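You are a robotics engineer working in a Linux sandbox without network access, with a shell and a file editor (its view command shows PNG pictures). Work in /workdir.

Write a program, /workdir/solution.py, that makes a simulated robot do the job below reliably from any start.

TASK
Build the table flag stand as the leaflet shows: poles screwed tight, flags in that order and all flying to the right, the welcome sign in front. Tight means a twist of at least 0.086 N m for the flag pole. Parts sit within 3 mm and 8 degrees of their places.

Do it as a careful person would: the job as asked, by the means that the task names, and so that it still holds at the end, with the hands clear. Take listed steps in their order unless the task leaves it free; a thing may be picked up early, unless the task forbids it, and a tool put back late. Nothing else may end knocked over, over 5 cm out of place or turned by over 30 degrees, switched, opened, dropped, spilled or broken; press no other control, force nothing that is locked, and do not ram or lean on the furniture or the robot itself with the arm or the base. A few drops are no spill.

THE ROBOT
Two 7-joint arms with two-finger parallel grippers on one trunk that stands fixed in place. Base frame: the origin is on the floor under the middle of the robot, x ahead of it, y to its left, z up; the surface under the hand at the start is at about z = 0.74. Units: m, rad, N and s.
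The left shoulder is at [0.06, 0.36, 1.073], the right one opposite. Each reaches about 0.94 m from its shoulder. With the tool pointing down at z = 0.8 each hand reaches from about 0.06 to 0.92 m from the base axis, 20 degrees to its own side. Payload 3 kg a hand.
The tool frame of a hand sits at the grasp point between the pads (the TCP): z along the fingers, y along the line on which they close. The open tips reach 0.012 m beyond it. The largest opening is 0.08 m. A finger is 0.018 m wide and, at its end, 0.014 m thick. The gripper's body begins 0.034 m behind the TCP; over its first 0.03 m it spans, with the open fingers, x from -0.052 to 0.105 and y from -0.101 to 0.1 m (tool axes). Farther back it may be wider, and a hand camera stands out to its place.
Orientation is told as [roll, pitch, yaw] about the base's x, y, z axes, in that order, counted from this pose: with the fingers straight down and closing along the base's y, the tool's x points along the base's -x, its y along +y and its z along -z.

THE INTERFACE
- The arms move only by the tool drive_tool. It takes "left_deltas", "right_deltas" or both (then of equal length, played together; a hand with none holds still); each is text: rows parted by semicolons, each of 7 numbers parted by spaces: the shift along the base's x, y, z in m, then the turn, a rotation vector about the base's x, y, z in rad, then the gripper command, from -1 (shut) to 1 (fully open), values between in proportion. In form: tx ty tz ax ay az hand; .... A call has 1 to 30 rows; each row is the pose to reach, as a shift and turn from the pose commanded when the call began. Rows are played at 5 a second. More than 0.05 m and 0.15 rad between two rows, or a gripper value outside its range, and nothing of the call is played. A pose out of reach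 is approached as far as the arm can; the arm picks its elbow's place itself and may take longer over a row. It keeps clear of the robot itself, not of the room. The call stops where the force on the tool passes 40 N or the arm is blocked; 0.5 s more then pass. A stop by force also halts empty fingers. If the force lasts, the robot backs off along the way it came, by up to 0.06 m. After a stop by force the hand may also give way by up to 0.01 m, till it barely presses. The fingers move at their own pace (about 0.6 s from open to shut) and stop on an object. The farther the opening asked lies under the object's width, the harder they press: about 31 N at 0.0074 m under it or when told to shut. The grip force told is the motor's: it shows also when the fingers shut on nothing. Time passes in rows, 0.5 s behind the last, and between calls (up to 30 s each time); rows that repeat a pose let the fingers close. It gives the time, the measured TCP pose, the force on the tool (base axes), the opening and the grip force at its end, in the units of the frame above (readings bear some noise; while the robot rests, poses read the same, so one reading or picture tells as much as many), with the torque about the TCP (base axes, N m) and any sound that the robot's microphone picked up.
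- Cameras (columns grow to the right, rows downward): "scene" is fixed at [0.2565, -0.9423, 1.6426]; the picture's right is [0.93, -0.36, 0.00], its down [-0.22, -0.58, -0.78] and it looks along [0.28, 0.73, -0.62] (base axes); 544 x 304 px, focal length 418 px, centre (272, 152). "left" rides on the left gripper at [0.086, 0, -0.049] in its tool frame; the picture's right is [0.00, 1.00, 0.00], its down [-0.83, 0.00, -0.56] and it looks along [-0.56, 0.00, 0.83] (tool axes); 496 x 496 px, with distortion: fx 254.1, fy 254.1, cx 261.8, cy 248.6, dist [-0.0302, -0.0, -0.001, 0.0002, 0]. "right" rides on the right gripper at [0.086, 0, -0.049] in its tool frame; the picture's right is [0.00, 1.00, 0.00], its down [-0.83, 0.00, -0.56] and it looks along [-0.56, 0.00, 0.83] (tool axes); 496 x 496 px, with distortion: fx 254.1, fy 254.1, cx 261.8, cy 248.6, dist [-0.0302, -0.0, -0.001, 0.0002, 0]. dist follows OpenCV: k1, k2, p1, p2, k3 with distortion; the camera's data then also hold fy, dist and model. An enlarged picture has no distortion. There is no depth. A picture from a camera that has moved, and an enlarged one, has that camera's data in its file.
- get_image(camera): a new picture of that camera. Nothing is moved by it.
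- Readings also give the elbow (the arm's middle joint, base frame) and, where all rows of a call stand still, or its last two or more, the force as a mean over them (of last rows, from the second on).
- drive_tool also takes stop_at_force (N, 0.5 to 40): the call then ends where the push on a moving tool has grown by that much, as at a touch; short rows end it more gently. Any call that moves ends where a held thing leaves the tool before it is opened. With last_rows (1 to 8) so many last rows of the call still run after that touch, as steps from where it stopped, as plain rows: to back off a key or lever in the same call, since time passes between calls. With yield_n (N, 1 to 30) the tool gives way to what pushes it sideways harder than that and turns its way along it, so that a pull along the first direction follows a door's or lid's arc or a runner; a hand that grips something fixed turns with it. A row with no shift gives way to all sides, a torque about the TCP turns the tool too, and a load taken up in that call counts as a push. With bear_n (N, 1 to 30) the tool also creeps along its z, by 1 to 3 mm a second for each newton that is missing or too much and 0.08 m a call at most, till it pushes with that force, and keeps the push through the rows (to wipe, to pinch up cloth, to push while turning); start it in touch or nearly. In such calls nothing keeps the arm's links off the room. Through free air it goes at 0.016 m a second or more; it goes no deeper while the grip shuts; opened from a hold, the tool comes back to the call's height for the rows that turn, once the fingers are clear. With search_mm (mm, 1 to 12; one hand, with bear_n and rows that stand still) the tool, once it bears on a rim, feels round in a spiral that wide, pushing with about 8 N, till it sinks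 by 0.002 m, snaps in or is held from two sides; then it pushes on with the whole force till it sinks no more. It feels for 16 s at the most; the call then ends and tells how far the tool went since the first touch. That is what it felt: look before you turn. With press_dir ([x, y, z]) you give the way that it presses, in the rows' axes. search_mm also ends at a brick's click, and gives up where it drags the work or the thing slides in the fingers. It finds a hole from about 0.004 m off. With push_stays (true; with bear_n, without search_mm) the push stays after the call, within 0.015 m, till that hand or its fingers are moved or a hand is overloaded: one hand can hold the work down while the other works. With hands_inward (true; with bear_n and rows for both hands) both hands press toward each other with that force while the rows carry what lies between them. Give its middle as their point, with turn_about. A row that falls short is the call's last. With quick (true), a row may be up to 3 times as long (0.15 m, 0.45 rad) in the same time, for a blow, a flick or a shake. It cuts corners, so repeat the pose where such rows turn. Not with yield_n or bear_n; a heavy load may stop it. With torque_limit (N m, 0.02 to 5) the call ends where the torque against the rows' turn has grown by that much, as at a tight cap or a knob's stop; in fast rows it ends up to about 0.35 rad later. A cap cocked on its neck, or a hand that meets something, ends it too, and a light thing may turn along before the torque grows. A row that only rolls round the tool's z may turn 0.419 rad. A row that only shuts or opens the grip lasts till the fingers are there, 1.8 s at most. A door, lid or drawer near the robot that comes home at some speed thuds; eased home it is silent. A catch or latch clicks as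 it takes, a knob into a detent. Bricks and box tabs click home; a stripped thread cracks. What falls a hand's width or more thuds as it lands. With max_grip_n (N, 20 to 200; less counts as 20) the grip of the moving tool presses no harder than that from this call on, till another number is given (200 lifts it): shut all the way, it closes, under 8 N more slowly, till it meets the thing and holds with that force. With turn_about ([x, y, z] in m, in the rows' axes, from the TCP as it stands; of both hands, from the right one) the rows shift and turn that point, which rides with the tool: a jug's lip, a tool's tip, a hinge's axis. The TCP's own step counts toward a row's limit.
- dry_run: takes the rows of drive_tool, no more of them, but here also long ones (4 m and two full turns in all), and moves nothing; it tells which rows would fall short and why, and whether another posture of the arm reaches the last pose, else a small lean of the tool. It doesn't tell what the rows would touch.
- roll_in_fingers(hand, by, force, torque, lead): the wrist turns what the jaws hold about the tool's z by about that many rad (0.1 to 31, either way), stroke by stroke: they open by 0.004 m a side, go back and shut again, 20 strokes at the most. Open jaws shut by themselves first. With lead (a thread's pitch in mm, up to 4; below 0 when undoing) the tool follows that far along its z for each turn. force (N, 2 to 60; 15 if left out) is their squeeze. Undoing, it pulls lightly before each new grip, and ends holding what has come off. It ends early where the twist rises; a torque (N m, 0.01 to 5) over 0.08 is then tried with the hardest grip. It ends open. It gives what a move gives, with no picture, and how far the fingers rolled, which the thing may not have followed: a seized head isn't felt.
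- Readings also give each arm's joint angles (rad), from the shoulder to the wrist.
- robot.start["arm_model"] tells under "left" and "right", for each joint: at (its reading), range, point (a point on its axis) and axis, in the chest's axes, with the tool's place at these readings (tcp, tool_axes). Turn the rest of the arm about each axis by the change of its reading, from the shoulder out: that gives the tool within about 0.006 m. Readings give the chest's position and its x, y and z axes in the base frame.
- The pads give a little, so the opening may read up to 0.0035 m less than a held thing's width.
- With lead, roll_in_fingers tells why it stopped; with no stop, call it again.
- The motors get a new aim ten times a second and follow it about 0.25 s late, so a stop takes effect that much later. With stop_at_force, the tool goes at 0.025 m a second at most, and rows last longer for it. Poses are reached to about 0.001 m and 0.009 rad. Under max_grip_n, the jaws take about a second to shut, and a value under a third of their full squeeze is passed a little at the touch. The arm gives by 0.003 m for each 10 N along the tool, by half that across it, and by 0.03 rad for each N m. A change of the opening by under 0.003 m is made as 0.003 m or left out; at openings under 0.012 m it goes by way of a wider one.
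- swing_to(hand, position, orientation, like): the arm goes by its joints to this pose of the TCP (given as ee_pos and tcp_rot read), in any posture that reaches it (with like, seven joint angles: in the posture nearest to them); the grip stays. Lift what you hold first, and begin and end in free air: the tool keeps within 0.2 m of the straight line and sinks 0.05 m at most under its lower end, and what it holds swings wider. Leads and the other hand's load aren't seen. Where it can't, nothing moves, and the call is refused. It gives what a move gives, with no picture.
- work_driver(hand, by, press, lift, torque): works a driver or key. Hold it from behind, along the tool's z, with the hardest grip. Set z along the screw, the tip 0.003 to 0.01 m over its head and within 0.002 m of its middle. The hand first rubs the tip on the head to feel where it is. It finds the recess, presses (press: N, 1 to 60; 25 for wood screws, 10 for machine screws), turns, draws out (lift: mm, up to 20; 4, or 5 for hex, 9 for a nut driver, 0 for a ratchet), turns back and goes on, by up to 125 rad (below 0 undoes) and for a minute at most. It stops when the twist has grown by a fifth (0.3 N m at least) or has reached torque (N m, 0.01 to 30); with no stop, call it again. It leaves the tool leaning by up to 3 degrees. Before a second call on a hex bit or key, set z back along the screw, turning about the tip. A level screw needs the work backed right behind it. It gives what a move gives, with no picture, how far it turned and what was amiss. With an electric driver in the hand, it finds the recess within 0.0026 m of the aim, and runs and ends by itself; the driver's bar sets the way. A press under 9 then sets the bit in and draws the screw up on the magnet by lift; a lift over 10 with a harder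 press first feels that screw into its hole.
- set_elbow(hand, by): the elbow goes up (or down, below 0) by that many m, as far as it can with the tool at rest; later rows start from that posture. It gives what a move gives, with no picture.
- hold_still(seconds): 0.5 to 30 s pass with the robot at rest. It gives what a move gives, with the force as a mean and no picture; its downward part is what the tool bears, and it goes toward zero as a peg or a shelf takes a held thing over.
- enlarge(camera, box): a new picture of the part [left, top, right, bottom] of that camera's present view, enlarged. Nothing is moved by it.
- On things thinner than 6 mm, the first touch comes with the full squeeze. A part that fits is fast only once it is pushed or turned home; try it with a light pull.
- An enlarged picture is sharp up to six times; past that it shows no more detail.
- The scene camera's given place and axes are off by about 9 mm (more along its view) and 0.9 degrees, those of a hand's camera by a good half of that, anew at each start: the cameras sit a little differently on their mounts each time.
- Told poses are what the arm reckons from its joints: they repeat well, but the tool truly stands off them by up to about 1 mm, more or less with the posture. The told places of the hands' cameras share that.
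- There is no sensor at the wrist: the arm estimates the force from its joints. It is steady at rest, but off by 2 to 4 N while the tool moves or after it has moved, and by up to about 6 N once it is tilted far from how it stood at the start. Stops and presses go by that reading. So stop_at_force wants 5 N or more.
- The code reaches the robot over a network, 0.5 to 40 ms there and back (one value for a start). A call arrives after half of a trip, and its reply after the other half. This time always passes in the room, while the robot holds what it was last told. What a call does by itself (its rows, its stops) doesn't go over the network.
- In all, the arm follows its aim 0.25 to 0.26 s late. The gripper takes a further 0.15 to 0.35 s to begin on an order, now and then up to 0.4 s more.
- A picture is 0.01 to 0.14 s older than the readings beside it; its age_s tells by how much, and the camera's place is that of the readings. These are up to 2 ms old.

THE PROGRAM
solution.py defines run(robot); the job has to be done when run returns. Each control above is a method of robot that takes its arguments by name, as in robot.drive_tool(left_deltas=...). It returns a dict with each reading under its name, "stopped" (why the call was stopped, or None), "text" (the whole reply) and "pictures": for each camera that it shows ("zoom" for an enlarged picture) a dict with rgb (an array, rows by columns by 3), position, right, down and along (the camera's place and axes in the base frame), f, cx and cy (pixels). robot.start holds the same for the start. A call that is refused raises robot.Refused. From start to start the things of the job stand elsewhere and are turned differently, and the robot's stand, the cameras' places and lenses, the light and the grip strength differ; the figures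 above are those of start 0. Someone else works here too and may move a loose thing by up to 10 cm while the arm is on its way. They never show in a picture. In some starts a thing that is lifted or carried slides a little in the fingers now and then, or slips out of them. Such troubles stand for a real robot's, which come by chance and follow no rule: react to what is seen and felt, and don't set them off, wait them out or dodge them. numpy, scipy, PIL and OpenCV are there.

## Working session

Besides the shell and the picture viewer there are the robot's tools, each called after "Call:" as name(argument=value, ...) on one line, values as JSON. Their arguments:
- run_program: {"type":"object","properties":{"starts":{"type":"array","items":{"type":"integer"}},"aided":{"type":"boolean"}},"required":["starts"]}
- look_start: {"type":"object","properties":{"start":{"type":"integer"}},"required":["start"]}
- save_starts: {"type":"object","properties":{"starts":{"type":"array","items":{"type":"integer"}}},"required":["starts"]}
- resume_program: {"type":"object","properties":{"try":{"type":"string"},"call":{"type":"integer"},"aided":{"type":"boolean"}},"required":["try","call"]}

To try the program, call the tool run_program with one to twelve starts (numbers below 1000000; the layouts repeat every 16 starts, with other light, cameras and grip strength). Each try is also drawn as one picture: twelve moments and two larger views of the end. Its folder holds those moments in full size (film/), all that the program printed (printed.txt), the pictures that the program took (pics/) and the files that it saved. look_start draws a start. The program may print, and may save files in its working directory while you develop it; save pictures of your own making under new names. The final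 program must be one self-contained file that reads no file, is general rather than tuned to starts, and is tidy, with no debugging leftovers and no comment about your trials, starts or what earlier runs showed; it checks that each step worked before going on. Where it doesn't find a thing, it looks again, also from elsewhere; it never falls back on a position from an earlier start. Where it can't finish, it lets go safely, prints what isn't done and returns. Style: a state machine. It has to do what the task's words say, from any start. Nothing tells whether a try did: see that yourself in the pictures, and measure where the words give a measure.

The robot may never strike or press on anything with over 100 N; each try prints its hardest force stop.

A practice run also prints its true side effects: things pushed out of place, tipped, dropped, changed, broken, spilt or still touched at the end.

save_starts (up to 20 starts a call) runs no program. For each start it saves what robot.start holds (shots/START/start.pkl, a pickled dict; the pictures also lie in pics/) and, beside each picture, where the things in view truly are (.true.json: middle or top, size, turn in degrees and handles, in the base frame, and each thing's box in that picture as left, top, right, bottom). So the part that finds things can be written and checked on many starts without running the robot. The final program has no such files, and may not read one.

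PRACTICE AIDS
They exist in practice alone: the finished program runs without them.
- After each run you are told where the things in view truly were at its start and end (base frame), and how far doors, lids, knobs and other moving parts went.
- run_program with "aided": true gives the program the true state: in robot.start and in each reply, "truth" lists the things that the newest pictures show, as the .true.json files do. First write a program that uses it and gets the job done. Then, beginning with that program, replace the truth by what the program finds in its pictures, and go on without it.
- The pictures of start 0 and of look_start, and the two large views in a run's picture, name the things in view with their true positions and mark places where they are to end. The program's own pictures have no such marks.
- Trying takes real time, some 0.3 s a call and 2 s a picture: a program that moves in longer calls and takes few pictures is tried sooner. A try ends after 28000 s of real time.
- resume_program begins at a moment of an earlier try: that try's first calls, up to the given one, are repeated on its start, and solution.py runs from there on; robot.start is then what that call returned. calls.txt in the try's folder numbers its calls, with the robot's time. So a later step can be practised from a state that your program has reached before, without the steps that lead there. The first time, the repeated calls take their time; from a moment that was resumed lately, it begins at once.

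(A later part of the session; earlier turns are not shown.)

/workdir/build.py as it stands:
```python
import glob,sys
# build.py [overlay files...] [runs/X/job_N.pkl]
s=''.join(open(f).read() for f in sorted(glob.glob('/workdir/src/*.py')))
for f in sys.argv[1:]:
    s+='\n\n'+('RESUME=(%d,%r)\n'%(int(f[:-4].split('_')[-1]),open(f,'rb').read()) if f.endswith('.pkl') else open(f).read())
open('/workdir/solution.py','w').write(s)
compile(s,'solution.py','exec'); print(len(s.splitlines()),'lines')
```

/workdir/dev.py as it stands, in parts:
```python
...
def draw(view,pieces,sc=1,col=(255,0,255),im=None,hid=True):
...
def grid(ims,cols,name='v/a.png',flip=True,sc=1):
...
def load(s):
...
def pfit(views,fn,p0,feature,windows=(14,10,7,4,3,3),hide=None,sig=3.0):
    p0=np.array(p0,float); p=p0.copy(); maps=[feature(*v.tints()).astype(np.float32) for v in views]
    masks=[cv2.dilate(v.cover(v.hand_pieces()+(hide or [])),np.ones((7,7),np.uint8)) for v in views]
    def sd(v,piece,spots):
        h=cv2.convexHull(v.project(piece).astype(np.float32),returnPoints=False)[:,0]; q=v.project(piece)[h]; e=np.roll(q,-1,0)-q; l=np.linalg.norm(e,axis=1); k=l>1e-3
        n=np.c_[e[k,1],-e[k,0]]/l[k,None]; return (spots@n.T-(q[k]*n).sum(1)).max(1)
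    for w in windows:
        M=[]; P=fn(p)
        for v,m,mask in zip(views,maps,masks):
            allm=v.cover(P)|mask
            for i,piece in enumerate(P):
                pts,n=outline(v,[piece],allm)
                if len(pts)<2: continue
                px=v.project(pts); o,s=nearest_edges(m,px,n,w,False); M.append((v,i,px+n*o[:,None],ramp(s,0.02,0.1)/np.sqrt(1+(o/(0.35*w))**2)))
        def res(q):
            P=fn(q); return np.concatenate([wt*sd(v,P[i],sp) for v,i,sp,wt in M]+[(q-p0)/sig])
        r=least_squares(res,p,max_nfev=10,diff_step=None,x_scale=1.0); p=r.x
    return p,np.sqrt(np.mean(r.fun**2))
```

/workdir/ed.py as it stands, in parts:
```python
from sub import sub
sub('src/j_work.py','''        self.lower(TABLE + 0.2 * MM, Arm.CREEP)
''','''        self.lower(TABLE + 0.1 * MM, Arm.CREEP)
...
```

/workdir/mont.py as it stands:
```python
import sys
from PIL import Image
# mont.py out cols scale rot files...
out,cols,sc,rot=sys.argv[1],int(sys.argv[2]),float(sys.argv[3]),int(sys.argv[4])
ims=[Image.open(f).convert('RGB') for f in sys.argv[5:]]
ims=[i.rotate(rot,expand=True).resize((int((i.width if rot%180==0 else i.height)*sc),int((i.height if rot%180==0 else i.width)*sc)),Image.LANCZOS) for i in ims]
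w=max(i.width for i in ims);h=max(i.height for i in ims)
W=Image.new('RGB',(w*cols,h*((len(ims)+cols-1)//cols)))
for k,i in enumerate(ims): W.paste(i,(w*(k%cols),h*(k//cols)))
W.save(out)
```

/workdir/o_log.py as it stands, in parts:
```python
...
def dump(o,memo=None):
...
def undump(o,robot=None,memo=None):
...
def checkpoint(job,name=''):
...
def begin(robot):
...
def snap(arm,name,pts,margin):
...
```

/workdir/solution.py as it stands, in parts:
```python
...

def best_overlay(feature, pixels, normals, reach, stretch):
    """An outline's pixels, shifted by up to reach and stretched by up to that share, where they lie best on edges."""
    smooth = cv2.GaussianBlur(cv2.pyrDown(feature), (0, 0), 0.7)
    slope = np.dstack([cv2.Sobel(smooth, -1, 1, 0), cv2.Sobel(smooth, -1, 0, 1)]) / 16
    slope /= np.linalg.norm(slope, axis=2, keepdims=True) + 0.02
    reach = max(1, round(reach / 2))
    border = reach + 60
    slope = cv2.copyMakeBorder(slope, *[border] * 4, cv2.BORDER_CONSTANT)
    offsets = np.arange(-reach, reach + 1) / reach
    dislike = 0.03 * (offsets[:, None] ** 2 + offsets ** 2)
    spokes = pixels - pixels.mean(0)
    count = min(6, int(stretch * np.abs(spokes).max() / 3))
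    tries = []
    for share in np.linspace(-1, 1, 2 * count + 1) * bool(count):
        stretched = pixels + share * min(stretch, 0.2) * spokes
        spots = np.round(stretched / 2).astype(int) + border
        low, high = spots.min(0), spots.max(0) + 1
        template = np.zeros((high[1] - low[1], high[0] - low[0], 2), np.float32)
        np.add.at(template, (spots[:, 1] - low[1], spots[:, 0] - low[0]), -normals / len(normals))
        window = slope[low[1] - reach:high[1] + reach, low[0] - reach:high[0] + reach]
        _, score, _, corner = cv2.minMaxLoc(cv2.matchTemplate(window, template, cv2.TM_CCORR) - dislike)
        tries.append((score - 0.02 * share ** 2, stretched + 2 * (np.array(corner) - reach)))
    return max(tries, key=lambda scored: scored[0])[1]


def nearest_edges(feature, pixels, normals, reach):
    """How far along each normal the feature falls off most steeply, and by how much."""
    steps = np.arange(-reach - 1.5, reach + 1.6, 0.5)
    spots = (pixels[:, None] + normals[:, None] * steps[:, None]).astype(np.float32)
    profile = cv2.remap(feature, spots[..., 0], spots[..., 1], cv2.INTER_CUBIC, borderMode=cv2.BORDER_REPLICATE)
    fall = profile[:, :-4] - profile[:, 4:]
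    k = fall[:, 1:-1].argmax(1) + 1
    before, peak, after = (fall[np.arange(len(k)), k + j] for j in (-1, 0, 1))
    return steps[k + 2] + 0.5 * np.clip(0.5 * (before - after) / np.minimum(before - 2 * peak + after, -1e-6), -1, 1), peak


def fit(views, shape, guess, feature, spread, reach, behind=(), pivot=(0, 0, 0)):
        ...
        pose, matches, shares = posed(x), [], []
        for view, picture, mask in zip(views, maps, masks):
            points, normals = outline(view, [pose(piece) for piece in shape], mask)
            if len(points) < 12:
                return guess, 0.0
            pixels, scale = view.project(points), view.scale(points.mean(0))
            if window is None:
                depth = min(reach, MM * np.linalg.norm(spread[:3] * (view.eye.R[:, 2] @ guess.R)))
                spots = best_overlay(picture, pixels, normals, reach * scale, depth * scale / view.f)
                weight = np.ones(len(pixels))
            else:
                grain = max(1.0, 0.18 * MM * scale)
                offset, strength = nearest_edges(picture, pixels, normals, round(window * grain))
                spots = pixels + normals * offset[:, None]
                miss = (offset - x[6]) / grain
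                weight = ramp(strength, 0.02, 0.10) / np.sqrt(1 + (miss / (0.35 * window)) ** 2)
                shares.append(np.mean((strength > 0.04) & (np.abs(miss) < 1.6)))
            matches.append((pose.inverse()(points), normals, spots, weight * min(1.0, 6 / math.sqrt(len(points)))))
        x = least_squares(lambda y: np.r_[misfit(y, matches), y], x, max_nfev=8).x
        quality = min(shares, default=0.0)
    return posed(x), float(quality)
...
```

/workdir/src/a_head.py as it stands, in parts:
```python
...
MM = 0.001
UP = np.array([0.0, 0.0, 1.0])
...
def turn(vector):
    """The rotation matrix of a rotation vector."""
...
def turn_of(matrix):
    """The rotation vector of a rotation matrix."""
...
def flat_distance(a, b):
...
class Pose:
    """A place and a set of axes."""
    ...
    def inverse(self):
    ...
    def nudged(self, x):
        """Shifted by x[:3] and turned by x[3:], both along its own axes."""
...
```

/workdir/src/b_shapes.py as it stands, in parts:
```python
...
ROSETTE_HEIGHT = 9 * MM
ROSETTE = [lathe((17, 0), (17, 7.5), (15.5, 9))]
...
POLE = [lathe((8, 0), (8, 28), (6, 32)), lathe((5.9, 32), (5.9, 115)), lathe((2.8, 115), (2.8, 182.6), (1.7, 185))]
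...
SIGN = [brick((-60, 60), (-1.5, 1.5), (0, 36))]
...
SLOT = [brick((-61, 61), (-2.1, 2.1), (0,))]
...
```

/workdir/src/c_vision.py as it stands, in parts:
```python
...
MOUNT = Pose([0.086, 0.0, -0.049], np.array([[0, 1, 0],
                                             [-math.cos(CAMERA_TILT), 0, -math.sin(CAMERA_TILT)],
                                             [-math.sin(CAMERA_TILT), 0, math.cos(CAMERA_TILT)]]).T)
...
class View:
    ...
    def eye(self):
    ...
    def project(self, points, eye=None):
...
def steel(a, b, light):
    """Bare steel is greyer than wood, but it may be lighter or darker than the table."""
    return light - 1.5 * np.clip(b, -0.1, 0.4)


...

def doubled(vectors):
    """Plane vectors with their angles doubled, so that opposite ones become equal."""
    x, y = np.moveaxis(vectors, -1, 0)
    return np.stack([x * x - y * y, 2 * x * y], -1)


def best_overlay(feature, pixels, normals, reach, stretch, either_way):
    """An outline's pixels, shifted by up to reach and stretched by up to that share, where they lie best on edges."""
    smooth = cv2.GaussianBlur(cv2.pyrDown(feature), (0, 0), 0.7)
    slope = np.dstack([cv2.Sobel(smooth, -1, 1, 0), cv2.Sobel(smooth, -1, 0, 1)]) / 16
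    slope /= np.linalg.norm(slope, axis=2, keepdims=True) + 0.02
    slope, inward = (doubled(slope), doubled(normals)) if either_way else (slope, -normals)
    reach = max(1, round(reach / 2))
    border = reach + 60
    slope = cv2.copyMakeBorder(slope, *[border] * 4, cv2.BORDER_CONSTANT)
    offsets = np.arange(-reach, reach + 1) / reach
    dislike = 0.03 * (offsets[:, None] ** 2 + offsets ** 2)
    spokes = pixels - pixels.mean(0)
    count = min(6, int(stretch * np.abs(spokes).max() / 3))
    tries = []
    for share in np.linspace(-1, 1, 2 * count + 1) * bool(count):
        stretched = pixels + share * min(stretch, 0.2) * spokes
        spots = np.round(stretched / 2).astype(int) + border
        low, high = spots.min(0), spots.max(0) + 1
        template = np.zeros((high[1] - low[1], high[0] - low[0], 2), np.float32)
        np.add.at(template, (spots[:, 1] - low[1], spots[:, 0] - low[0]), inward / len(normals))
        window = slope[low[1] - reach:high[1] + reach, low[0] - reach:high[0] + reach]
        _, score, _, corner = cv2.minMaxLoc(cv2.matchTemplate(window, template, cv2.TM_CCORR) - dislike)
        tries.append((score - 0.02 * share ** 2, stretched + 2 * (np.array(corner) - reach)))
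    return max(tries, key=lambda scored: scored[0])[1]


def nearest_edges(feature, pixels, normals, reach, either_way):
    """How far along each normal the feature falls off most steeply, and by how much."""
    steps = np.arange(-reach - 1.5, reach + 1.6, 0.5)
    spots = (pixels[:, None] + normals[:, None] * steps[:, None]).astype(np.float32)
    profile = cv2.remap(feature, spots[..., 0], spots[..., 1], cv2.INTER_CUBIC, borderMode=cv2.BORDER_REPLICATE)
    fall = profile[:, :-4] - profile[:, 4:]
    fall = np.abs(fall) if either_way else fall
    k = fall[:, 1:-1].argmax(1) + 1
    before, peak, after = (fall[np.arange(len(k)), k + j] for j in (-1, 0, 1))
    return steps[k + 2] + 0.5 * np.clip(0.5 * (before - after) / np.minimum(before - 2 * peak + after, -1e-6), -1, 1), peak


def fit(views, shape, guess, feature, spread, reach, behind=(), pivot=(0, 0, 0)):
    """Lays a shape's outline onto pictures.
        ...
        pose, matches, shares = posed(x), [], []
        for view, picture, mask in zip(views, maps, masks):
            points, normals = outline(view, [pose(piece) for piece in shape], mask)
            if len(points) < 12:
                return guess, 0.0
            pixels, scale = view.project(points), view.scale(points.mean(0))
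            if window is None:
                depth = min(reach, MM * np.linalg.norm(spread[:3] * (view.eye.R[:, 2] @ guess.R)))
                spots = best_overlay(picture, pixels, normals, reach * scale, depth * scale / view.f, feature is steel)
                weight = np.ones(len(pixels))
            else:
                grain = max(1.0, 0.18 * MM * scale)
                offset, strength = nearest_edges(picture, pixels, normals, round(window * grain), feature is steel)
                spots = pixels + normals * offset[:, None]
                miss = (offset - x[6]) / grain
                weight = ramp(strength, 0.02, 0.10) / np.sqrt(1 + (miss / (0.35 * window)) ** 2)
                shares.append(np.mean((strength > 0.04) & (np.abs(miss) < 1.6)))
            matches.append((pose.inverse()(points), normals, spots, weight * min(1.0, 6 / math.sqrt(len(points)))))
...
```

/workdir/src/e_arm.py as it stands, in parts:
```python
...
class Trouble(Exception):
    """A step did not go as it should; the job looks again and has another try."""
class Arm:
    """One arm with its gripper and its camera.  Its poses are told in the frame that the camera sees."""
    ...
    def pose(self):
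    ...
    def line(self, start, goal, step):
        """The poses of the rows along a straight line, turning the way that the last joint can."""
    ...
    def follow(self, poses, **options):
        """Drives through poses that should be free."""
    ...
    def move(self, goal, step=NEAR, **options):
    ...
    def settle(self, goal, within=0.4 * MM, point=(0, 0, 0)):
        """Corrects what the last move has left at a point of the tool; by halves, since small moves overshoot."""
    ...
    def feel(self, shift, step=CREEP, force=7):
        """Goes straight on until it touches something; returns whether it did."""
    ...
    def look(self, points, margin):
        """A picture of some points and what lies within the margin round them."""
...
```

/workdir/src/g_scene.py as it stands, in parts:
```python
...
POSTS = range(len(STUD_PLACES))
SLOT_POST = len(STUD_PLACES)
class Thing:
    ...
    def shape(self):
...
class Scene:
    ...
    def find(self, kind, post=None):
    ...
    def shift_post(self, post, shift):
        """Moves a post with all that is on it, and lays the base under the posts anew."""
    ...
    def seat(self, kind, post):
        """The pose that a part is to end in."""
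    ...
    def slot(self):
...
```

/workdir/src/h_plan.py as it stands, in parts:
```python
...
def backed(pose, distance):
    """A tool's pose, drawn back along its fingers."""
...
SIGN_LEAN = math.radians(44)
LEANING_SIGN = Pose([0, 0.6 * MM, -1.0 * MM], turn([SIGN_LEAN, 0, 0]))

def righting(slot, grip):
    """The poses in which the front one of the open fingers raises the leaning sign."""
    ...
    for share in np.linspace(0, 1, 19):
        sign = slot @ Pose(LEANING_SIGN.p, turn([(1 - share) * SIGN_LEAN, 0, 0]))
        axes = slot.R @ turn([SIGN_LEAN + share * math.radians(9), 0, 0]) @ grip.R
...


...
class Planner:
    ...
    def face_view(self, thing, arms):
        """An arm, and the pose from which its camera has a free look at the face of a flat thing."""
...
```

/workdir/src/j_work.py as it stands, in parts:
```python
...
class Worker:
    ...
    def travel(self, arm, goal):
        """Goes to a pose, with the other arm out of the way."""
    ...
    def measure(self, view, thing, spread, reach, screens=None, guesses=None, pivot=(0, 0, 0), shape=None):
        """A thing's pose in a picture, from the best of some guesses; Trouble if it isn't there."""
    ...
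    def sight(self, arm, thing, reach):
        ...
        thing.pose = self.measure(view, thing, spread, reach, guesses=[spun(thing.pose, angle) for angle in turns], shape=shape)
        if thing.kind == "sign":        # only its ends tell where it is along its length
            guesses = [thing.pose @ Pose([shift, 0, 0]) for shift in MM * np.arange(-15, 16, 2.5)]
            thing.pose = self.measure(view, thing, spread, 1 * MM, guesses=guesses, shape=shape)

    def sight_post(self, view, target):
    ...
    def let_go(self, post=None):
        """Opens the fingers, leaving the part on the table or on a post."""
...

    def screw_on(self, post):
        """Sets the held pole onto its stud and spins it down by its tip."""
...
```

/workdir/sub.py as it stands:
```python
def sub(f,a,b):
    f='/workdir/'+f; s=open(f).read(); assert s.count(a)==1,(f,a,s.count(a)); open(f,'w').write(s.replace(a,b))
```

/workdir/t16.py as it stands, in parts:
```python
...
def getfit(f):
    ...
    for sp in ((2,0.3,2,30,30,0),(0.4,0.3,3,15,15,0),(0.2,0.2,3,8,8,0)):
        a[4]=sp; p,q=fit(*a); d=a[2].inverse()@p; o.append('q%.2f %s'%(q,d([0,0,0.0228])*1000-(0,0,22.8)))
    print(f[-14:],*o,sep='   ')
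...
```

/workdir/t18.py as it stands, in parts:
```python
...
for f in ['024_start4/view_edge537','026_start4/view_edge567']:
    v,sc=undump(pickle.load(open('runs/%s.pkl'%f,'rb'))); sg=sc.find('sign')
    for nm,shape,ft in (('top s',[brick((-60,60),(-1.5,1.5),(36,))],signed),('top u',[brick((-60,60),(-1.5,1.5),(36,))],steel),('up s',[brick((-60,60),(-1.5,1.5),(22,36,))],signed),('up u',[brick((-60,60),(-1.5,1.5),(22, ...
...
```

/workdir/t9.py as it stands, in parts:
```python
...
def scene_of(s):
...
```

View /workdir/v/a.png

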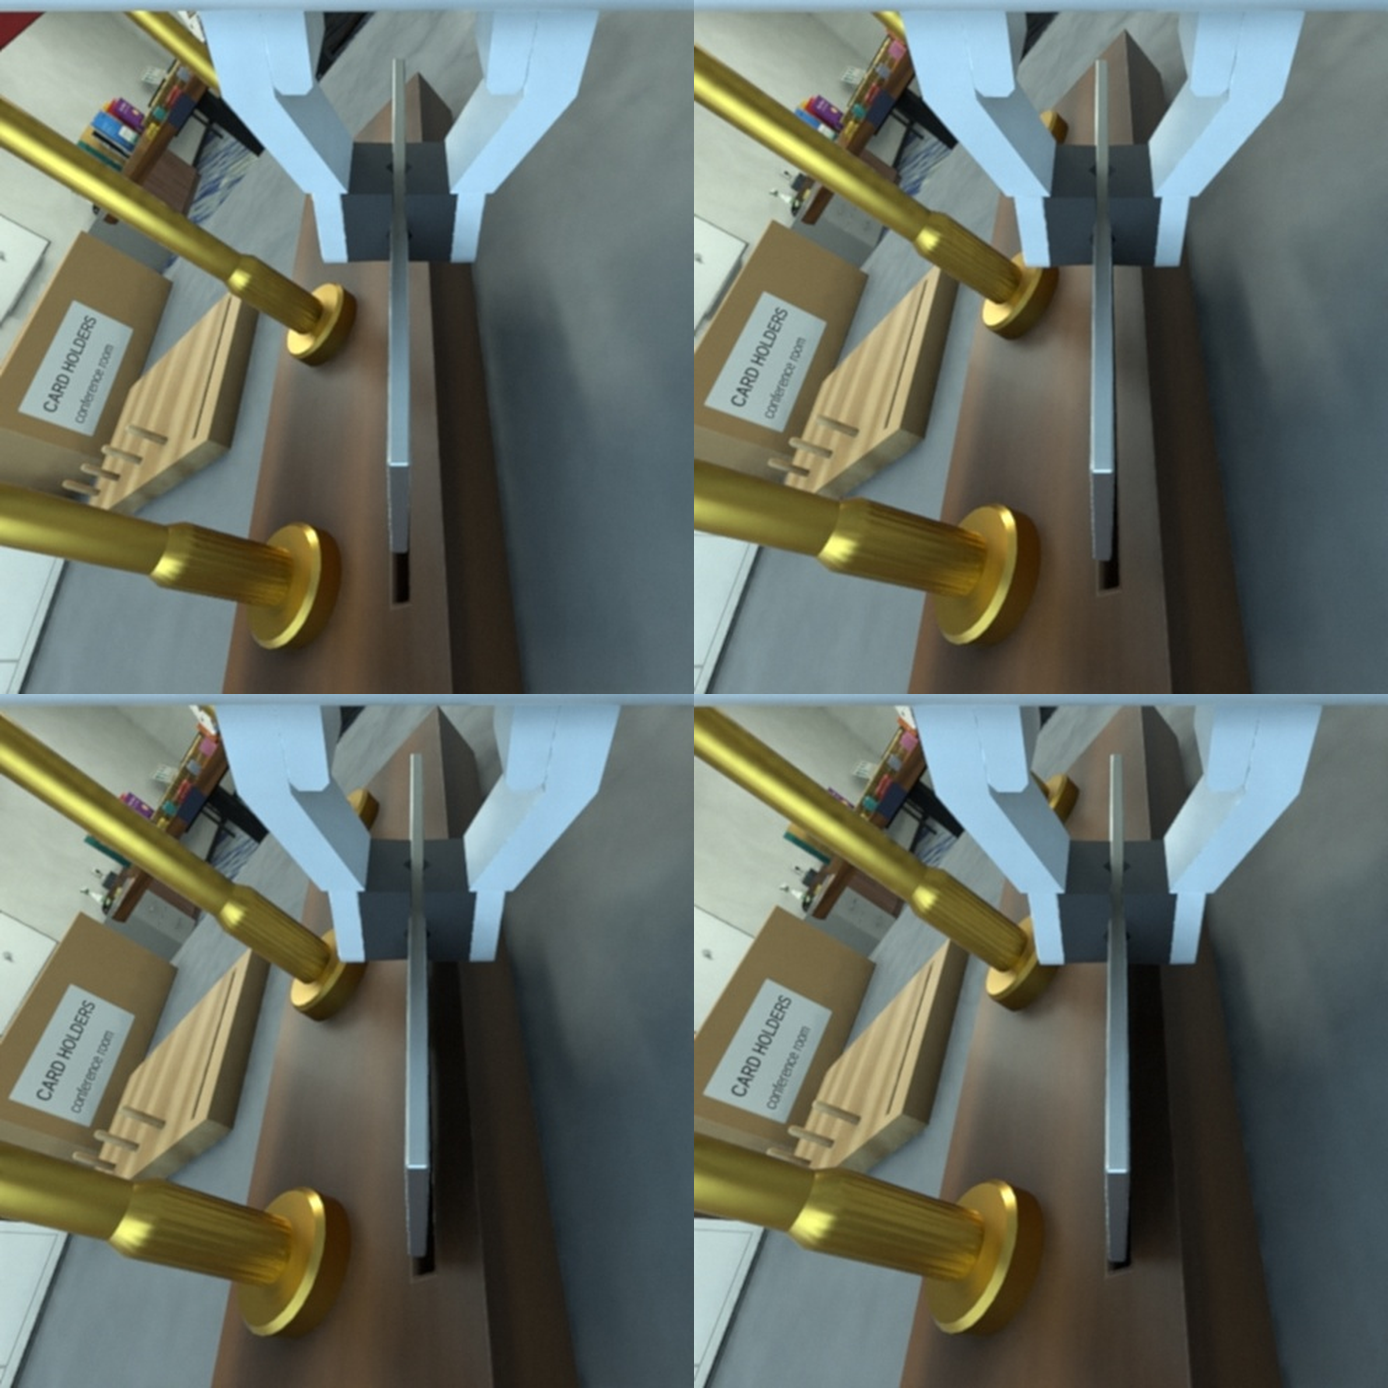

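```bash
cd /workdir && cat > t20.py <<'E'
from t16 import *
out={}
for f in sorted(glob.glob('runs/0[12]*_start4/fit_*.pkl')):
    try: a=list(getfit(f))
    except Exception as e: continue
    p,q=fit(*a); out[f]=(p.p,q)
pickle.dump(out,open(sys.argv[1],'wb')); print(len(out))
E
python t20.py v/f0.pkl; python - <<'E'
from sub import sub
sub('src/c_vision.py','''    slope, inward = (doubled(slope), doubled(normals)) if either_way else (slope, -normals)
''','''    slope, inward = (doubled(slope), doubled(normals)) if either_way else (slope, -normals)
    rarity = 1 / (((normals @ normals[::4].T) ** 4).mean(1) + 0.05)    # so that the ends of a slim shape count, too
    inward = inward * rarity[:, None] / rarity.sum()
''')
sub('src/c_vision.py','inward / len(normals))','inward)')
sub('src/j_work.py','''        if thing.kind == "sign":        # only its ends tell where it is along its length
            guesses = [thing.pose @ Pose([shift, 0, 0]) for shift in MM * np.arange(-15, 16, 2.5)]
            thing.pose = self.measure(view, thing, spread, 1 * MM, guesses=guesses, shape=shape)
''','')
E
python t20.py v/f1.pkl; python - <<'E'
import pickle,numpy as np
a,b=[pickle.load(open('/workdir/v/f%d.pkl'%k,'rb')) for k in (0,1)]
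for f in a:
    d=1000*(b[f][0]-a[f][0])
    if np.abs(d).max()>0.25 or abs(a[f][1]-b[f][1])>0.08: print(f[5:],d.round(1),round(a[f][1],2),round(b[f][1],2))
E
python t18.py | grep top
```

```text
117
117
011_start4/fit_155_21.pkl [ 0.3 -0.4 -0.3] 0.96 0.87
019_start4/fit_225_11.pkl [ 0.7 -0.7 -0.5] 0.96 0.94
019_start4/fit_256_16.pkl [ 0.6 -0.4 -0.3] 0.95 0.95
021_start4/fit_343_7.pkl [ 0.  0. -0.] 1.0 0.69
023_start4/fit_533_0.pkl [ 0.6  6.4 -0. ] 0.93 0.97
023_start4/fit_538_1.pkl [0.1 0.5 1.6] 0.69 0.79
edge537  top s  q1.00 [655.05 -72.83] -93.8  q1.00 [655.05 -72.84] -93.8  q1.00 [655.05 -72.81] -93.8  q1.00 [655.04 -72.85] -93.8  0.4s
edge537  top u  q1.00 [655.05 -72.82] -93.8  q1.00 [655.05 -72.84] -93.8  q1.00 [655.05 -72.8 ] -93.8  q1.00 [655.04 -72.85] -93.8  0.4s
edge567  top s  q1.00 [380.06   0.71] -105.1  q1.00 [380.05   0.64] -105.1  q1.00 [380.08   0.79] -105.1  q0.99 [380.04   0.64] -105.1  0.4s
edge567  top u  q1.00 [380.05   0.65] -105.1  q1.00 [380.05   0.65] -105.1  q0.98 [381.84   7.31] -105.1  q0.99 [380.04   0.64] -105.1  0.4s
```

```bash
cd /workdir && cat > t21.py <<'E'
from t16 import *
ims=[]
for f in ['011_start4/fit_155_21','019_start4/fit_225_11','019_start4/fit_256_16','021_start4/fit_343_7']:
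    a=list(getfit('runs/%s.pkl'%f)); p,q=fit(*a); d=a[2].inverse()@p; print(f,len(a[0]),a[4],a[5],q,d.p*1000,turn_of(d.R)*1000)
    ims.append(draw(a[0][0],[p(x) for x in a[1]]))
grid(ims,4,sc=0.8)
ims=[]
from t9 import scene_of
for s in (0,1,2,3,4,5,6,8,9,10,12,13,14,15):
    C,log,views=load(s); sg=scene_of(s).find('sign'); c=sg.pose([0,0,0.036])
    v=min(views,key=lambda v:abs((v.eye.p-c)@sg.pose.R[:,1])+0.3*np.linalg.norm(v.eye.p-c)); u=np.round(v.project(c)).astype(int)
    im=cv2.copyMakeBorder(v.rgb,99,99,99,99,0)[u[1]+99-60:u[1]+99+60,u[0]+99-60:u[0]+99+60,::-1]; ims.append(cv2.resize(im,(220,220),interpolation=cv2.INTER_CUBIC))
grid(ims,7,'v/b.png')
E
python t21.py; grep -h "fit_155_21\|fit_225_11\|fit_256_16" runs/011_start4/printed.txt runs/019_start4/printed.txt; python - <<'E'
import cv2,numpy as np
a,b=cv2.imread('/workdir/v/a.png'),cv2.imread('/workdir/v/b.png'); w=max(a.shape[1],b.shape[1])
cv2.imwrite('/workdir/v/a.png',np.vstack([cv2.copyMakeBorder(x,0,0,0,w-x.shape[1],0) for x in (a,b)]))
E
```

```text
011_start4/fit_155_21 1 (2, 0.3, 2, 5, 30, 0) 0.006 0.8680555555555556 [-0.23 -0.02  0.48] [-2.66  5.01 -0.  ]
019_start4/fit_225_11 1 (2, 0.3, 2, 5, 30, 0) 0.006 0.93717277486911 [-0.85 -0.16  0.35] [-0.66 12.1  -0.  ]
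019_start4/fit_256_16 1 (2, 0.3, 2, 5, 30, 0) 0.006 0.9470899470899471 [-0.15 -0.01  0.15] [ 0.77  9.34 -0.  ]
021_start4/fit_343_7 1 (8, 8, 0.3, 3, 3, 100) 0.014 0.6923076923076923 [-0.46  1.17  0.17] [  1.44   0.06 135.13]
  fit_155_21 q0.96 d[0.26 0.02 0.22] r[-2. -5. -0.]
  fit_225_11 q0.96 d[ 0.2  -0.16 -0.15] r[-1. -2. -0.]
  fit_256_16 q0.95 d[ 0.56 -0.01 -0.11] r[ 1. -2.  0.]
```

View /workdir/v/a.png

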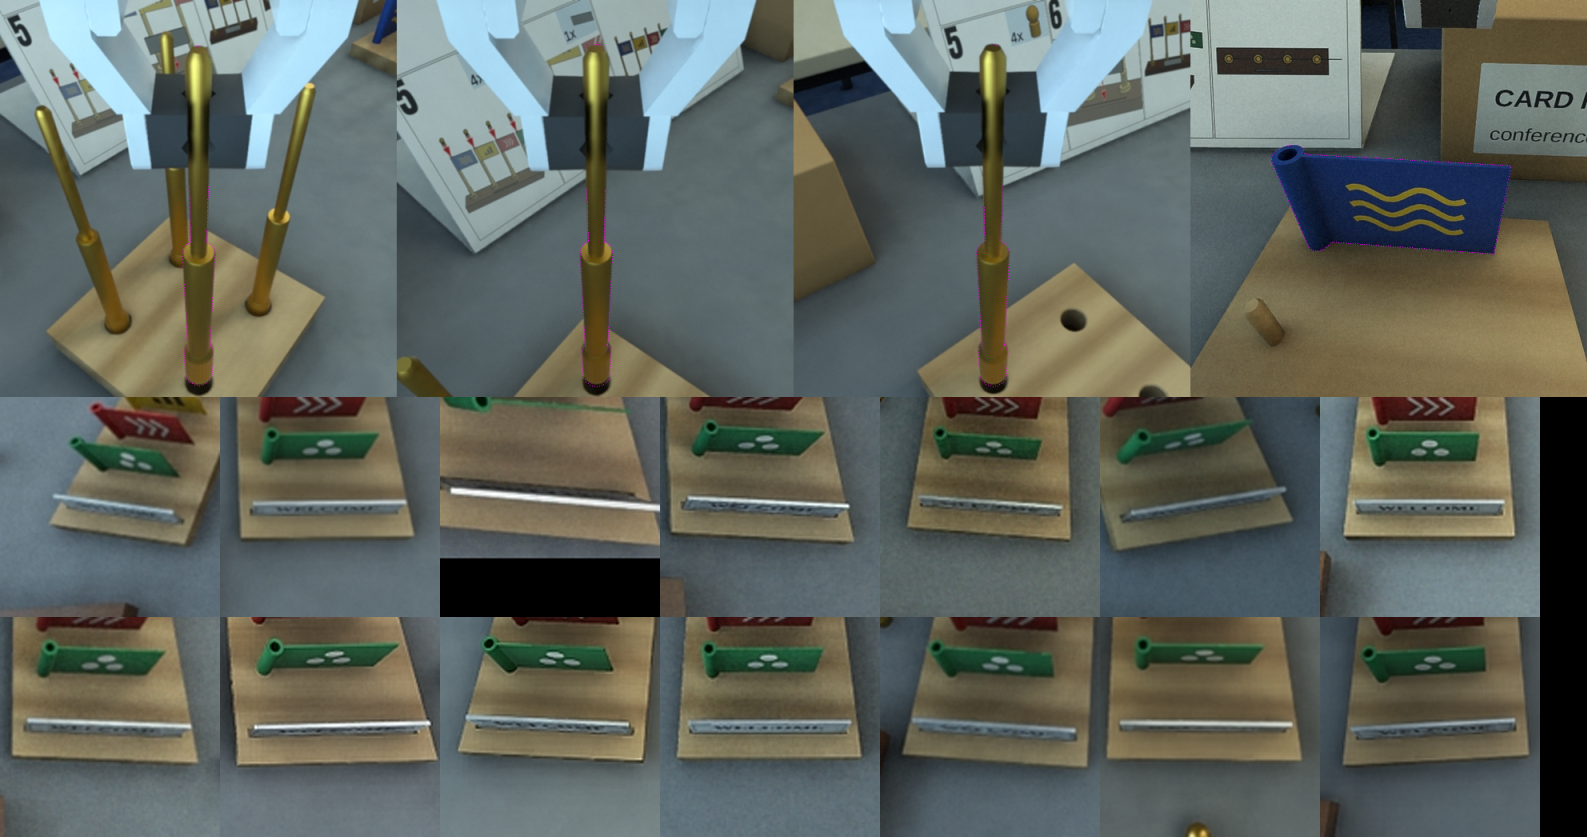

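```bash
cd /workdir && python - <<'E'
from sub import sub
sub('src/c_vision.py','''    """Bare steel is greyer than wood, but it may be lighter or darker than the table."""
''','')
sub('src/c_vision.py','''def doubled(vectors):
    """Plane vectors with their angles doubled, so that opposite ones become equal."""
    x, y = np.moveaxis(vectors, -1, 0)
    return np.stack([x * x - y * y, 2 * x * y], -1)


def best_overlay(feature, pixels, normals, reach, stretch, either_way):''','''def best_overlay(feature, pixels, normals, reach, stretch):''')
sub('src/c_vision.py','''    slope, inward = (doubled(slope), doubled(normals)) if either_way else (slope, -normals)
''','')
sub('src/c_vision.py','inward = inward * rarity','inward = -normals * rarity')
sub('src/c_vision.py','''def nearest_edges(feature, pixels, normals, reach, either_way):''','''def nearest_edges(feature, pixels, normals, reach):''')
sub('src/c_vision.py','''    fall = np.abs(fall) if either_way else fall
''','')
sub('src/c_vision.py','depth * scale / view.f, feature is steel)','depth * scale / view.f)')
sub('src/c_vision.py','round(window * grain), feature is steel)','round(window * grain))')
E
sed -i 's/o,s=nearest_edges(m,px,n,w,False)/o,s=nearest_edges(m,px,n,w)/' dev.py
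cat > t18.py <<'E'
from t16 import *
ims=[]
for k in range(4):
    v,sc=undump(pickle.load(open('runs/032_start4/view_w%d.pkl'%k,'rb'))); sg=sc.find('sign')
    ro=min((sc.find('rosette',p) for p in (1,2)),key=lambda t:np.linalg.norm(t.pose.p-v.eye.p)); po=sc.find('pole',ro.post)
    p,q=fit([v],ro.shape,ro.pose,brass,(3,3,0.5,0,0,0),0.004,po.pieces); d=p.p-ro.pose.p
    print('ros q%.2f'%q,1000*d@sc.slot.R,end=' ')
    p2,q=fit([v],[ROSETTE[0]]+[x+ROSETTE_HEIGHT*UP for x in POLE[:2]],ro.pose,brass,(3,3,0.5,0,0,0),0.004); d=p2.p-ro.pose.p
    print('ros+pole q%.2f'%q,1000*d@sc.slot.R)
    res=[]
    for dd in ((0,0,0,0,0,0),(.004,0,0,0,0,0),(-.004,0,0,0,0,0),(.007,0,0,0,0,0),(-.007,0,0,0,0,0)):
        s,q=fit([v],SIGN,sg.pose.nudged(np.array(dd)),steel,(5,0.5,0.5,10,5,3),0.008,pivot=(0,0,0.035)); res.append('q%.2f %s'%(q,(sg.pose.inverse()@s)([0.06*np.sign((v.eye.p-sg.pose.p)@sg.pose.R[:,0]),0,0])*1000))
    print(k,*res,sep='  ')
    ims.append(draw(v,[s(x) for x in SIGN]+[p(x) for x in ro.shape]+[sc.slot(SLOT[0])+d]))
grid(ims,2,sc=1.2)
E
python t18.py
```

```text
ros q0.90 [ 0.25  0.21 -0.07] ros+pole q0.85 [ 0.8  -0.36  0.09]
0  q0.99 [-59.55   1.09  -0.01]  q0.99 [-59.53   1.09  -0.02]  q0.99 [-59.58   1.09   0.  ]  q1.00 [-59.57   1.09  -0.03]  q0.99 [-59.6    1.09   0.01]
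ros q0.88 [ 0.13  0.09 -0.13] ros+pole q0.81 [ 0.64 -0.57  0.07]
1  q1.00 [-59.55   0.5   -0.06]  q1.00 [-59.51   0.51  -0.07]  q0.99 [-59.52   0.51  -0.06]  q1.00 [-59.49   0.51  -0.08]  q0.99 [-59.53   0.51  -0.05]
ros q0.90 [ 0.05  0.14 -0.15] ros+pole q0.81 [ 0.5  -0.57  0.1 ]
2  q1.00 [-59.27   1.01  -0.03]  q1.00 [-59.26   1.01  -0.05]  q1.00 [-59.29   1.01  -0.02]  q0.83 [-40.9    0.97   0.03]  q1.00 [-59.29   1.01  -0.02]
ros q0.93 [ 0.27  0.29 -0.17] ros+pole q0.80 [ 0.62 -0.6   0.13]
3  q1.00 [-59.2    1.05   0.04]  q1.00 [-59.18   1.05   0.03]  q1.00 [-59.22   1.05   0.05]  q1.00 [-40.74   0.73   0.01]  q1.00 [-59.23   1.05   0.06]
```

View /workdir/v/a.png

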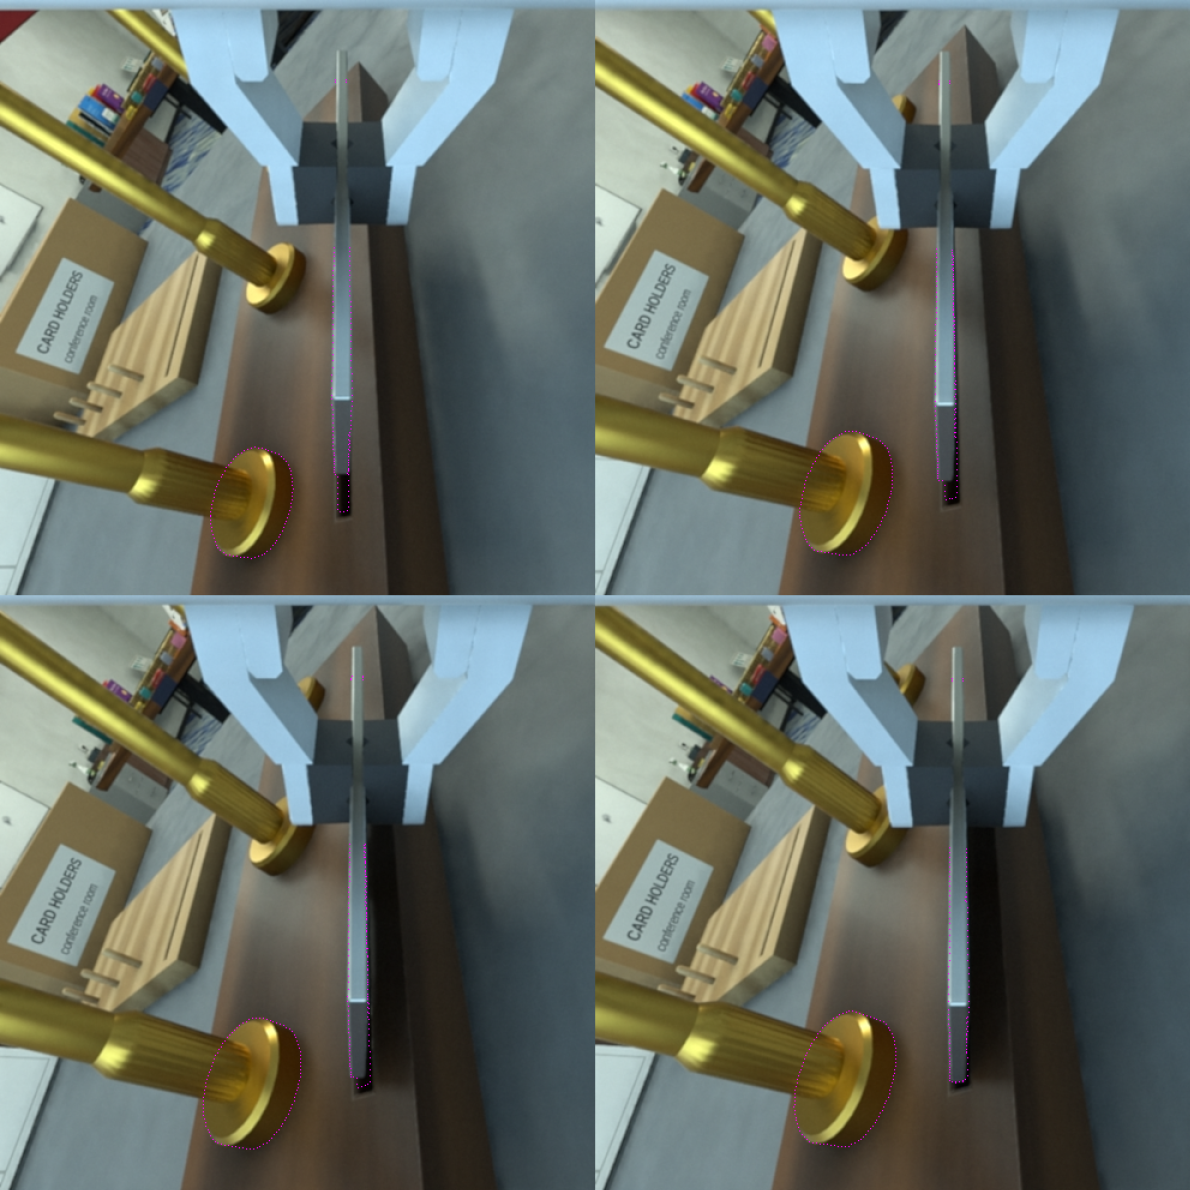

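```bash
cd /workdir && python - <<'E'
from sub import sub
sub('src/h_plan.py','Pose([0, 0.6 * MM, -1.0 * MM], turn','Pose([0, 1.6 * MM, -1.5 * MM], turn')
sub('src/h_plan.py','''        sign = slot @ Pose(LEANING_SIGN.p, turn(''','''        sign = slot @ Pose(LEANING_SIGN.p * (1, 1 - share, 1), turn(''')
sub('src/j_work.py','''    def screw_on(self, post):''','''    def sight_slot(self, arm, sign):
        """A picture of the sign and of the slot, whose place is measured by the nearest rosette."""
        scene = self.scene
        rosette = min((scene.find("rosette", post) for post in (1, 2)), key=lambda it: flat_distance(it.pose.p, (arm.pose @ MOUNT).p))
        view = arm.look(np.r_[sign.points, rosette.points], 8 * MM)
        shift = self.measure(view, rosette, (3, 3, 0.3, 0, 0, 0), 5 * MM, scene.find("pole", rosette.post).pieces).p - rosette.pose.p
        for post in POSTS:
            scene.shift_post(post, shift)
        return view

    def slot_in(self):
        """Sets the held sign's foot into the slot's mouth, and raises the sign until it drops in."""
        arm, sign, scene = self.holder, self.load, self.scene
        self.travel(arm, backed(scene.slot @ LEANING_SIGN @ self.grip, 0.06))
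        arm.move(backed(arm.pose, -0.045), 8 * MM)
        for attempt in range(5):
            sign.pose = self.load_pose
            view = self.sight_slot(arm, sign)
            sign.pose = self.measure(view, sign, (5, 0.5, 0.3, 10, 3, 3), 6 * MM, [], pivot=self.grip.p)
            self.grip = sign.pose.inverse() @ view.tool
            mouth = scene.slot @ LEANING_SIGN
            if attempt and np.all(np.abs(mouth.inverse()(sign.pose.p)) < (0.9 * MM, 1.3 * MM, 2 * MM)):
                break
            ready = backed(mouth @ self.grip, 5 * MM)
            arm.move(backed(arm.pose, 5 * MM * bool(attempt)))
            arm.move(ready, 5 * MM)
            arm.settle(ready)
            arm.feel(5.7 * MM * ready.R[:, 2], force=8)
        else:
            raise Trouble("the sign does not find the slot")
        poses = righting(scene.slot, self.grip)
        self.let_go(SLOT_POST)
        sign.pose = scene.seat("sign", SLOT_POST)
        arm.follow(arm.line(arm.pose, poses[0], 2 * MM) + poses + poses[-1:] * 4, stop_at_force=15)
        arm.move(backed(arm.pose, 0.06), 8 * MM)

    def screw_on(self, post):''')
E
cat > o_x.py <<'E'
def keep(a,nm,pts,m):
    v=snap(a,nm,pts,m); pickle.dump(dump((v,job.scene)),open('view_%s.pkl'%nm,'wb'))
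def run(robot):
    global VERB,job
    job=begin(robot); sc=job.scene; L,R=job.arms; sg=sc.find('sign'); a=job.holder
    VERB=True
    _f=Arm.follow
    def f(s,poses,**o):
        if o.get('stop_at_force')==15:
            for k in range(0,len(poses),5):
                keep(a,'r%d'%k,sc.slot(SLOT[0]),0.03); _f(s,poses[k:k+5],**o)
        else: _f(s,poses,**o)
    Arm.follow=f
    job.slot_in(); checkpoint(job,'in')
    keep(a,'end',np.r_[sg.points,sc.find('rosette',1).points,sc.find('rosette',2).points],0.01)
    a,p=job.planner.face_view(sg,job.arms); job.travel(a,p); keep(a,'face',np.r_[sg.points,sc.find('rosette',1).points,sc.find('rosette',2).points],0.01)
E
python build.py o_log.py o_x.py runs/032_start4/job_580.pkl
```

```text
1656 lines
```

Call:
resume_program(try="032_start4", call=580)

```text
start 4: the program ran to its end; ended at 1548 s after 25 calls; force stops 0; side effects: none; picture: runs/033_start4/film.png
truly, at the start (base frame, m): weighted flag base middle [0.508, 0.063, 0.764], turned -94.0 degrees; rosette middle [0.769, 0.058, 0.744], turned 90.0 degrees; table flag middle [0.82, -0.078, 0.784], turned -94.0 degrees; ball finial middle [0.637, -0.221, 0.755], turned -29.0 degrees; rosette middle [0.64, 0.57, 0.744], turned -47.0 degrees; table flag middle [0.78, -0.075, 0.784], turned -94.0 degrees; ball finial middle [0.581, -0.193, 0.755], turned 134.0 degrees; rosette middle [0.534, 0.409, 0.744], turned 35.0 degrees; table flag middle [0.74, -0.073, 0.784], turned -94.0 degrees; ball finial middle [0.731, -0.234, 0.755], turned 157.0 degrees; rosette middle [0.386, 0.277, 0.744], turned 59.0 degrees; table flag middle [0.7, -0.07, 0.784], turned -94.0 degrees; ball finial middle [0.451, -0.266, 0.755], turned 25.0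 degrees; welcome sign middle [0.655, -0.073, 0.764], turned -94.0 degrees; flag pole middle [0.66, 0.457, 0.839], turned 98.0 degrees; flag pole middle [0.729, 0.466, 0.839], turned 98.0 degrees
truly, at the end (base frame, m): weighted flag base middle [0.508, 0.064, 0.764], turned -94.0 degrees; rosette middle [0.506, -0.086, 0.774], turned 120.0 degrees; table flag middle [0.522, 0.173, 0.921], turned -95.0 degrees; ball finial middle [0.52, 0.112, 0.967], turned 118.0 degrees; rosette middle [0.525, 0.213, 0.774], turned -47.0 degrees; table flag middle [0.516, 0.073, 0.921], turned -95.0 degrees; ball finial middle [0.526, 0.212, 0.967], turned -156.0 degrees; rosette middle [0.519, 0.114, 0.774], turned -25.0 degrees; table flag middle [0.511, -0.026, 0.921], turned -93.0 degrees; ball finial middle [0.513, 0.013, 0.967], turned 159.0 degrees; rosette middle [0.513, 0.013, 0.774], turned 53.0 degrees; table flag middle [0.503, -0.126, 0.921], turned -94.0 degrees; ball finial middle [0.507, -0.087, 0.967], turned 48.0 degrees; welcome sign middle [0.477, 0.065, 0.778], turned -94.0 degrees; flag pole middle [0.506, -0.087, 0.871], turned 22.0 degrees; flag pole middle [0.526, 0.213, 0.871], turned 54.0 degrees
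  #581 drive l n22  p[413.0, 69.4, 1035.5] F[-2.6, -1.3, -0.7] T[0.24, -0.14, 0.22] op2.3 g37  
  #582 drive l n10  p[413.4, 69.1, 837.4] F[-1.3, -1.4, -0.9] T[0.24, -0.09, 0.12] op2.3 g37  
  #583 drive l n7  p[444.5, 66.6, 804.8] F[-0.4, -1.9, 0.3] T[0.06, 0.1, 0.17] op2.3 g37  
  fit_584_0 q0.88 d[ 0.32 -0.11 -0.04] r[-0.  0.  0.]
  fit_584_1 q0.99 d[ 0.43  0.95 -0.01] r[ 0. -0. -3.]
  #585 drive l n2  p[444.5, 66.7, 804.6] F[-0.4, -1.9, 0.2] T[0.06, 0.08, 0.15] op2.3 g37  
  #586 drive l n3  p[451.1, 66.6, 797.6] F[-1.7, -2.6, 0.4] T[0.12, -0.05, 0.18] op2.3 g37  
  #587 drive l n6 {'stop_at_force': 8} p[454.5, 66.6, 794.4] F[-3.4, -1.1, 4.5] T[-0.14, 0.03, 0.01] op2.3 g37  
  fit_588_2 q0.87 d[-0.43  0.07 -0.09] r[-0. -0.  0.]
  fit_588_3 q0.99 d[ 0.28 -0.43  0.01] r[ 3.  0. -1.]
  #589 drive l n5  p[455.0, 67.1, 793.5] F[-1.0, -2.0, 0.8] T[0.07, 0.0, 0.14] op14.2 g0  
  #591 drive l n6 {'stop_at_force': 15} p[457.8, 65.9, 799.3] F[-2.0, -2.5, -0.9] T[0.11, -0.16, 0.09] op14.2 g0  
  #593 drive l n6 {'stop_at_force': 15} p[460.9, 67.1, 803.8] F[-1.3, -1.3, -0.3] T[0.1, -0.02, 0.08] op14.2 g0  
  #595 drive l n6 {'stop_at_force': 15} p[464.0, 66.3, 807.4] F[-0.3, -1.0, -1.0] T[0.1, -0.03, 0.19] op14.2 g0  
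  #597 drive l n6 {'stop_at_force': 15} p[468.3, 66.0, 808.9] F[-1.4, -2.0, -0.7] T[0.14, -0.11, 0.21] op14.2 g0  
  #599 drive l n6 {'stop_at_force': 15} p[470.4, 66.2, 809.6] F[-1.9, -2.4, 0.6] T[0.16, -0.05, 0.25] op14.2 g0  
  #601 drive l n2 {'stop_at_force': 15} p[470.5, 65.7, 809.4] F[-1.5, -1.6, 0.4] T[0.09, 0.02, 0.17] op14.2 g0  
  #602 drive l n9  p[423.0, 69.4, 845.9] F[-2.1, -1.6, -0.8] T[0.19, -0.04, 0.14] op14.2 g0  
== checkpoint 602 in
  #604 drive l n22  p[389.0, 67.6, 942.8] F[-0.8, -0.9, -2.6] T[0.02, -0.16, 0.09] op14.2 g0
```

```bash
cd /workdir && python mont.py v/a.png 4 0.8 0 runs/033_start4/snap_*.jpg
```

```text
(no output)
```

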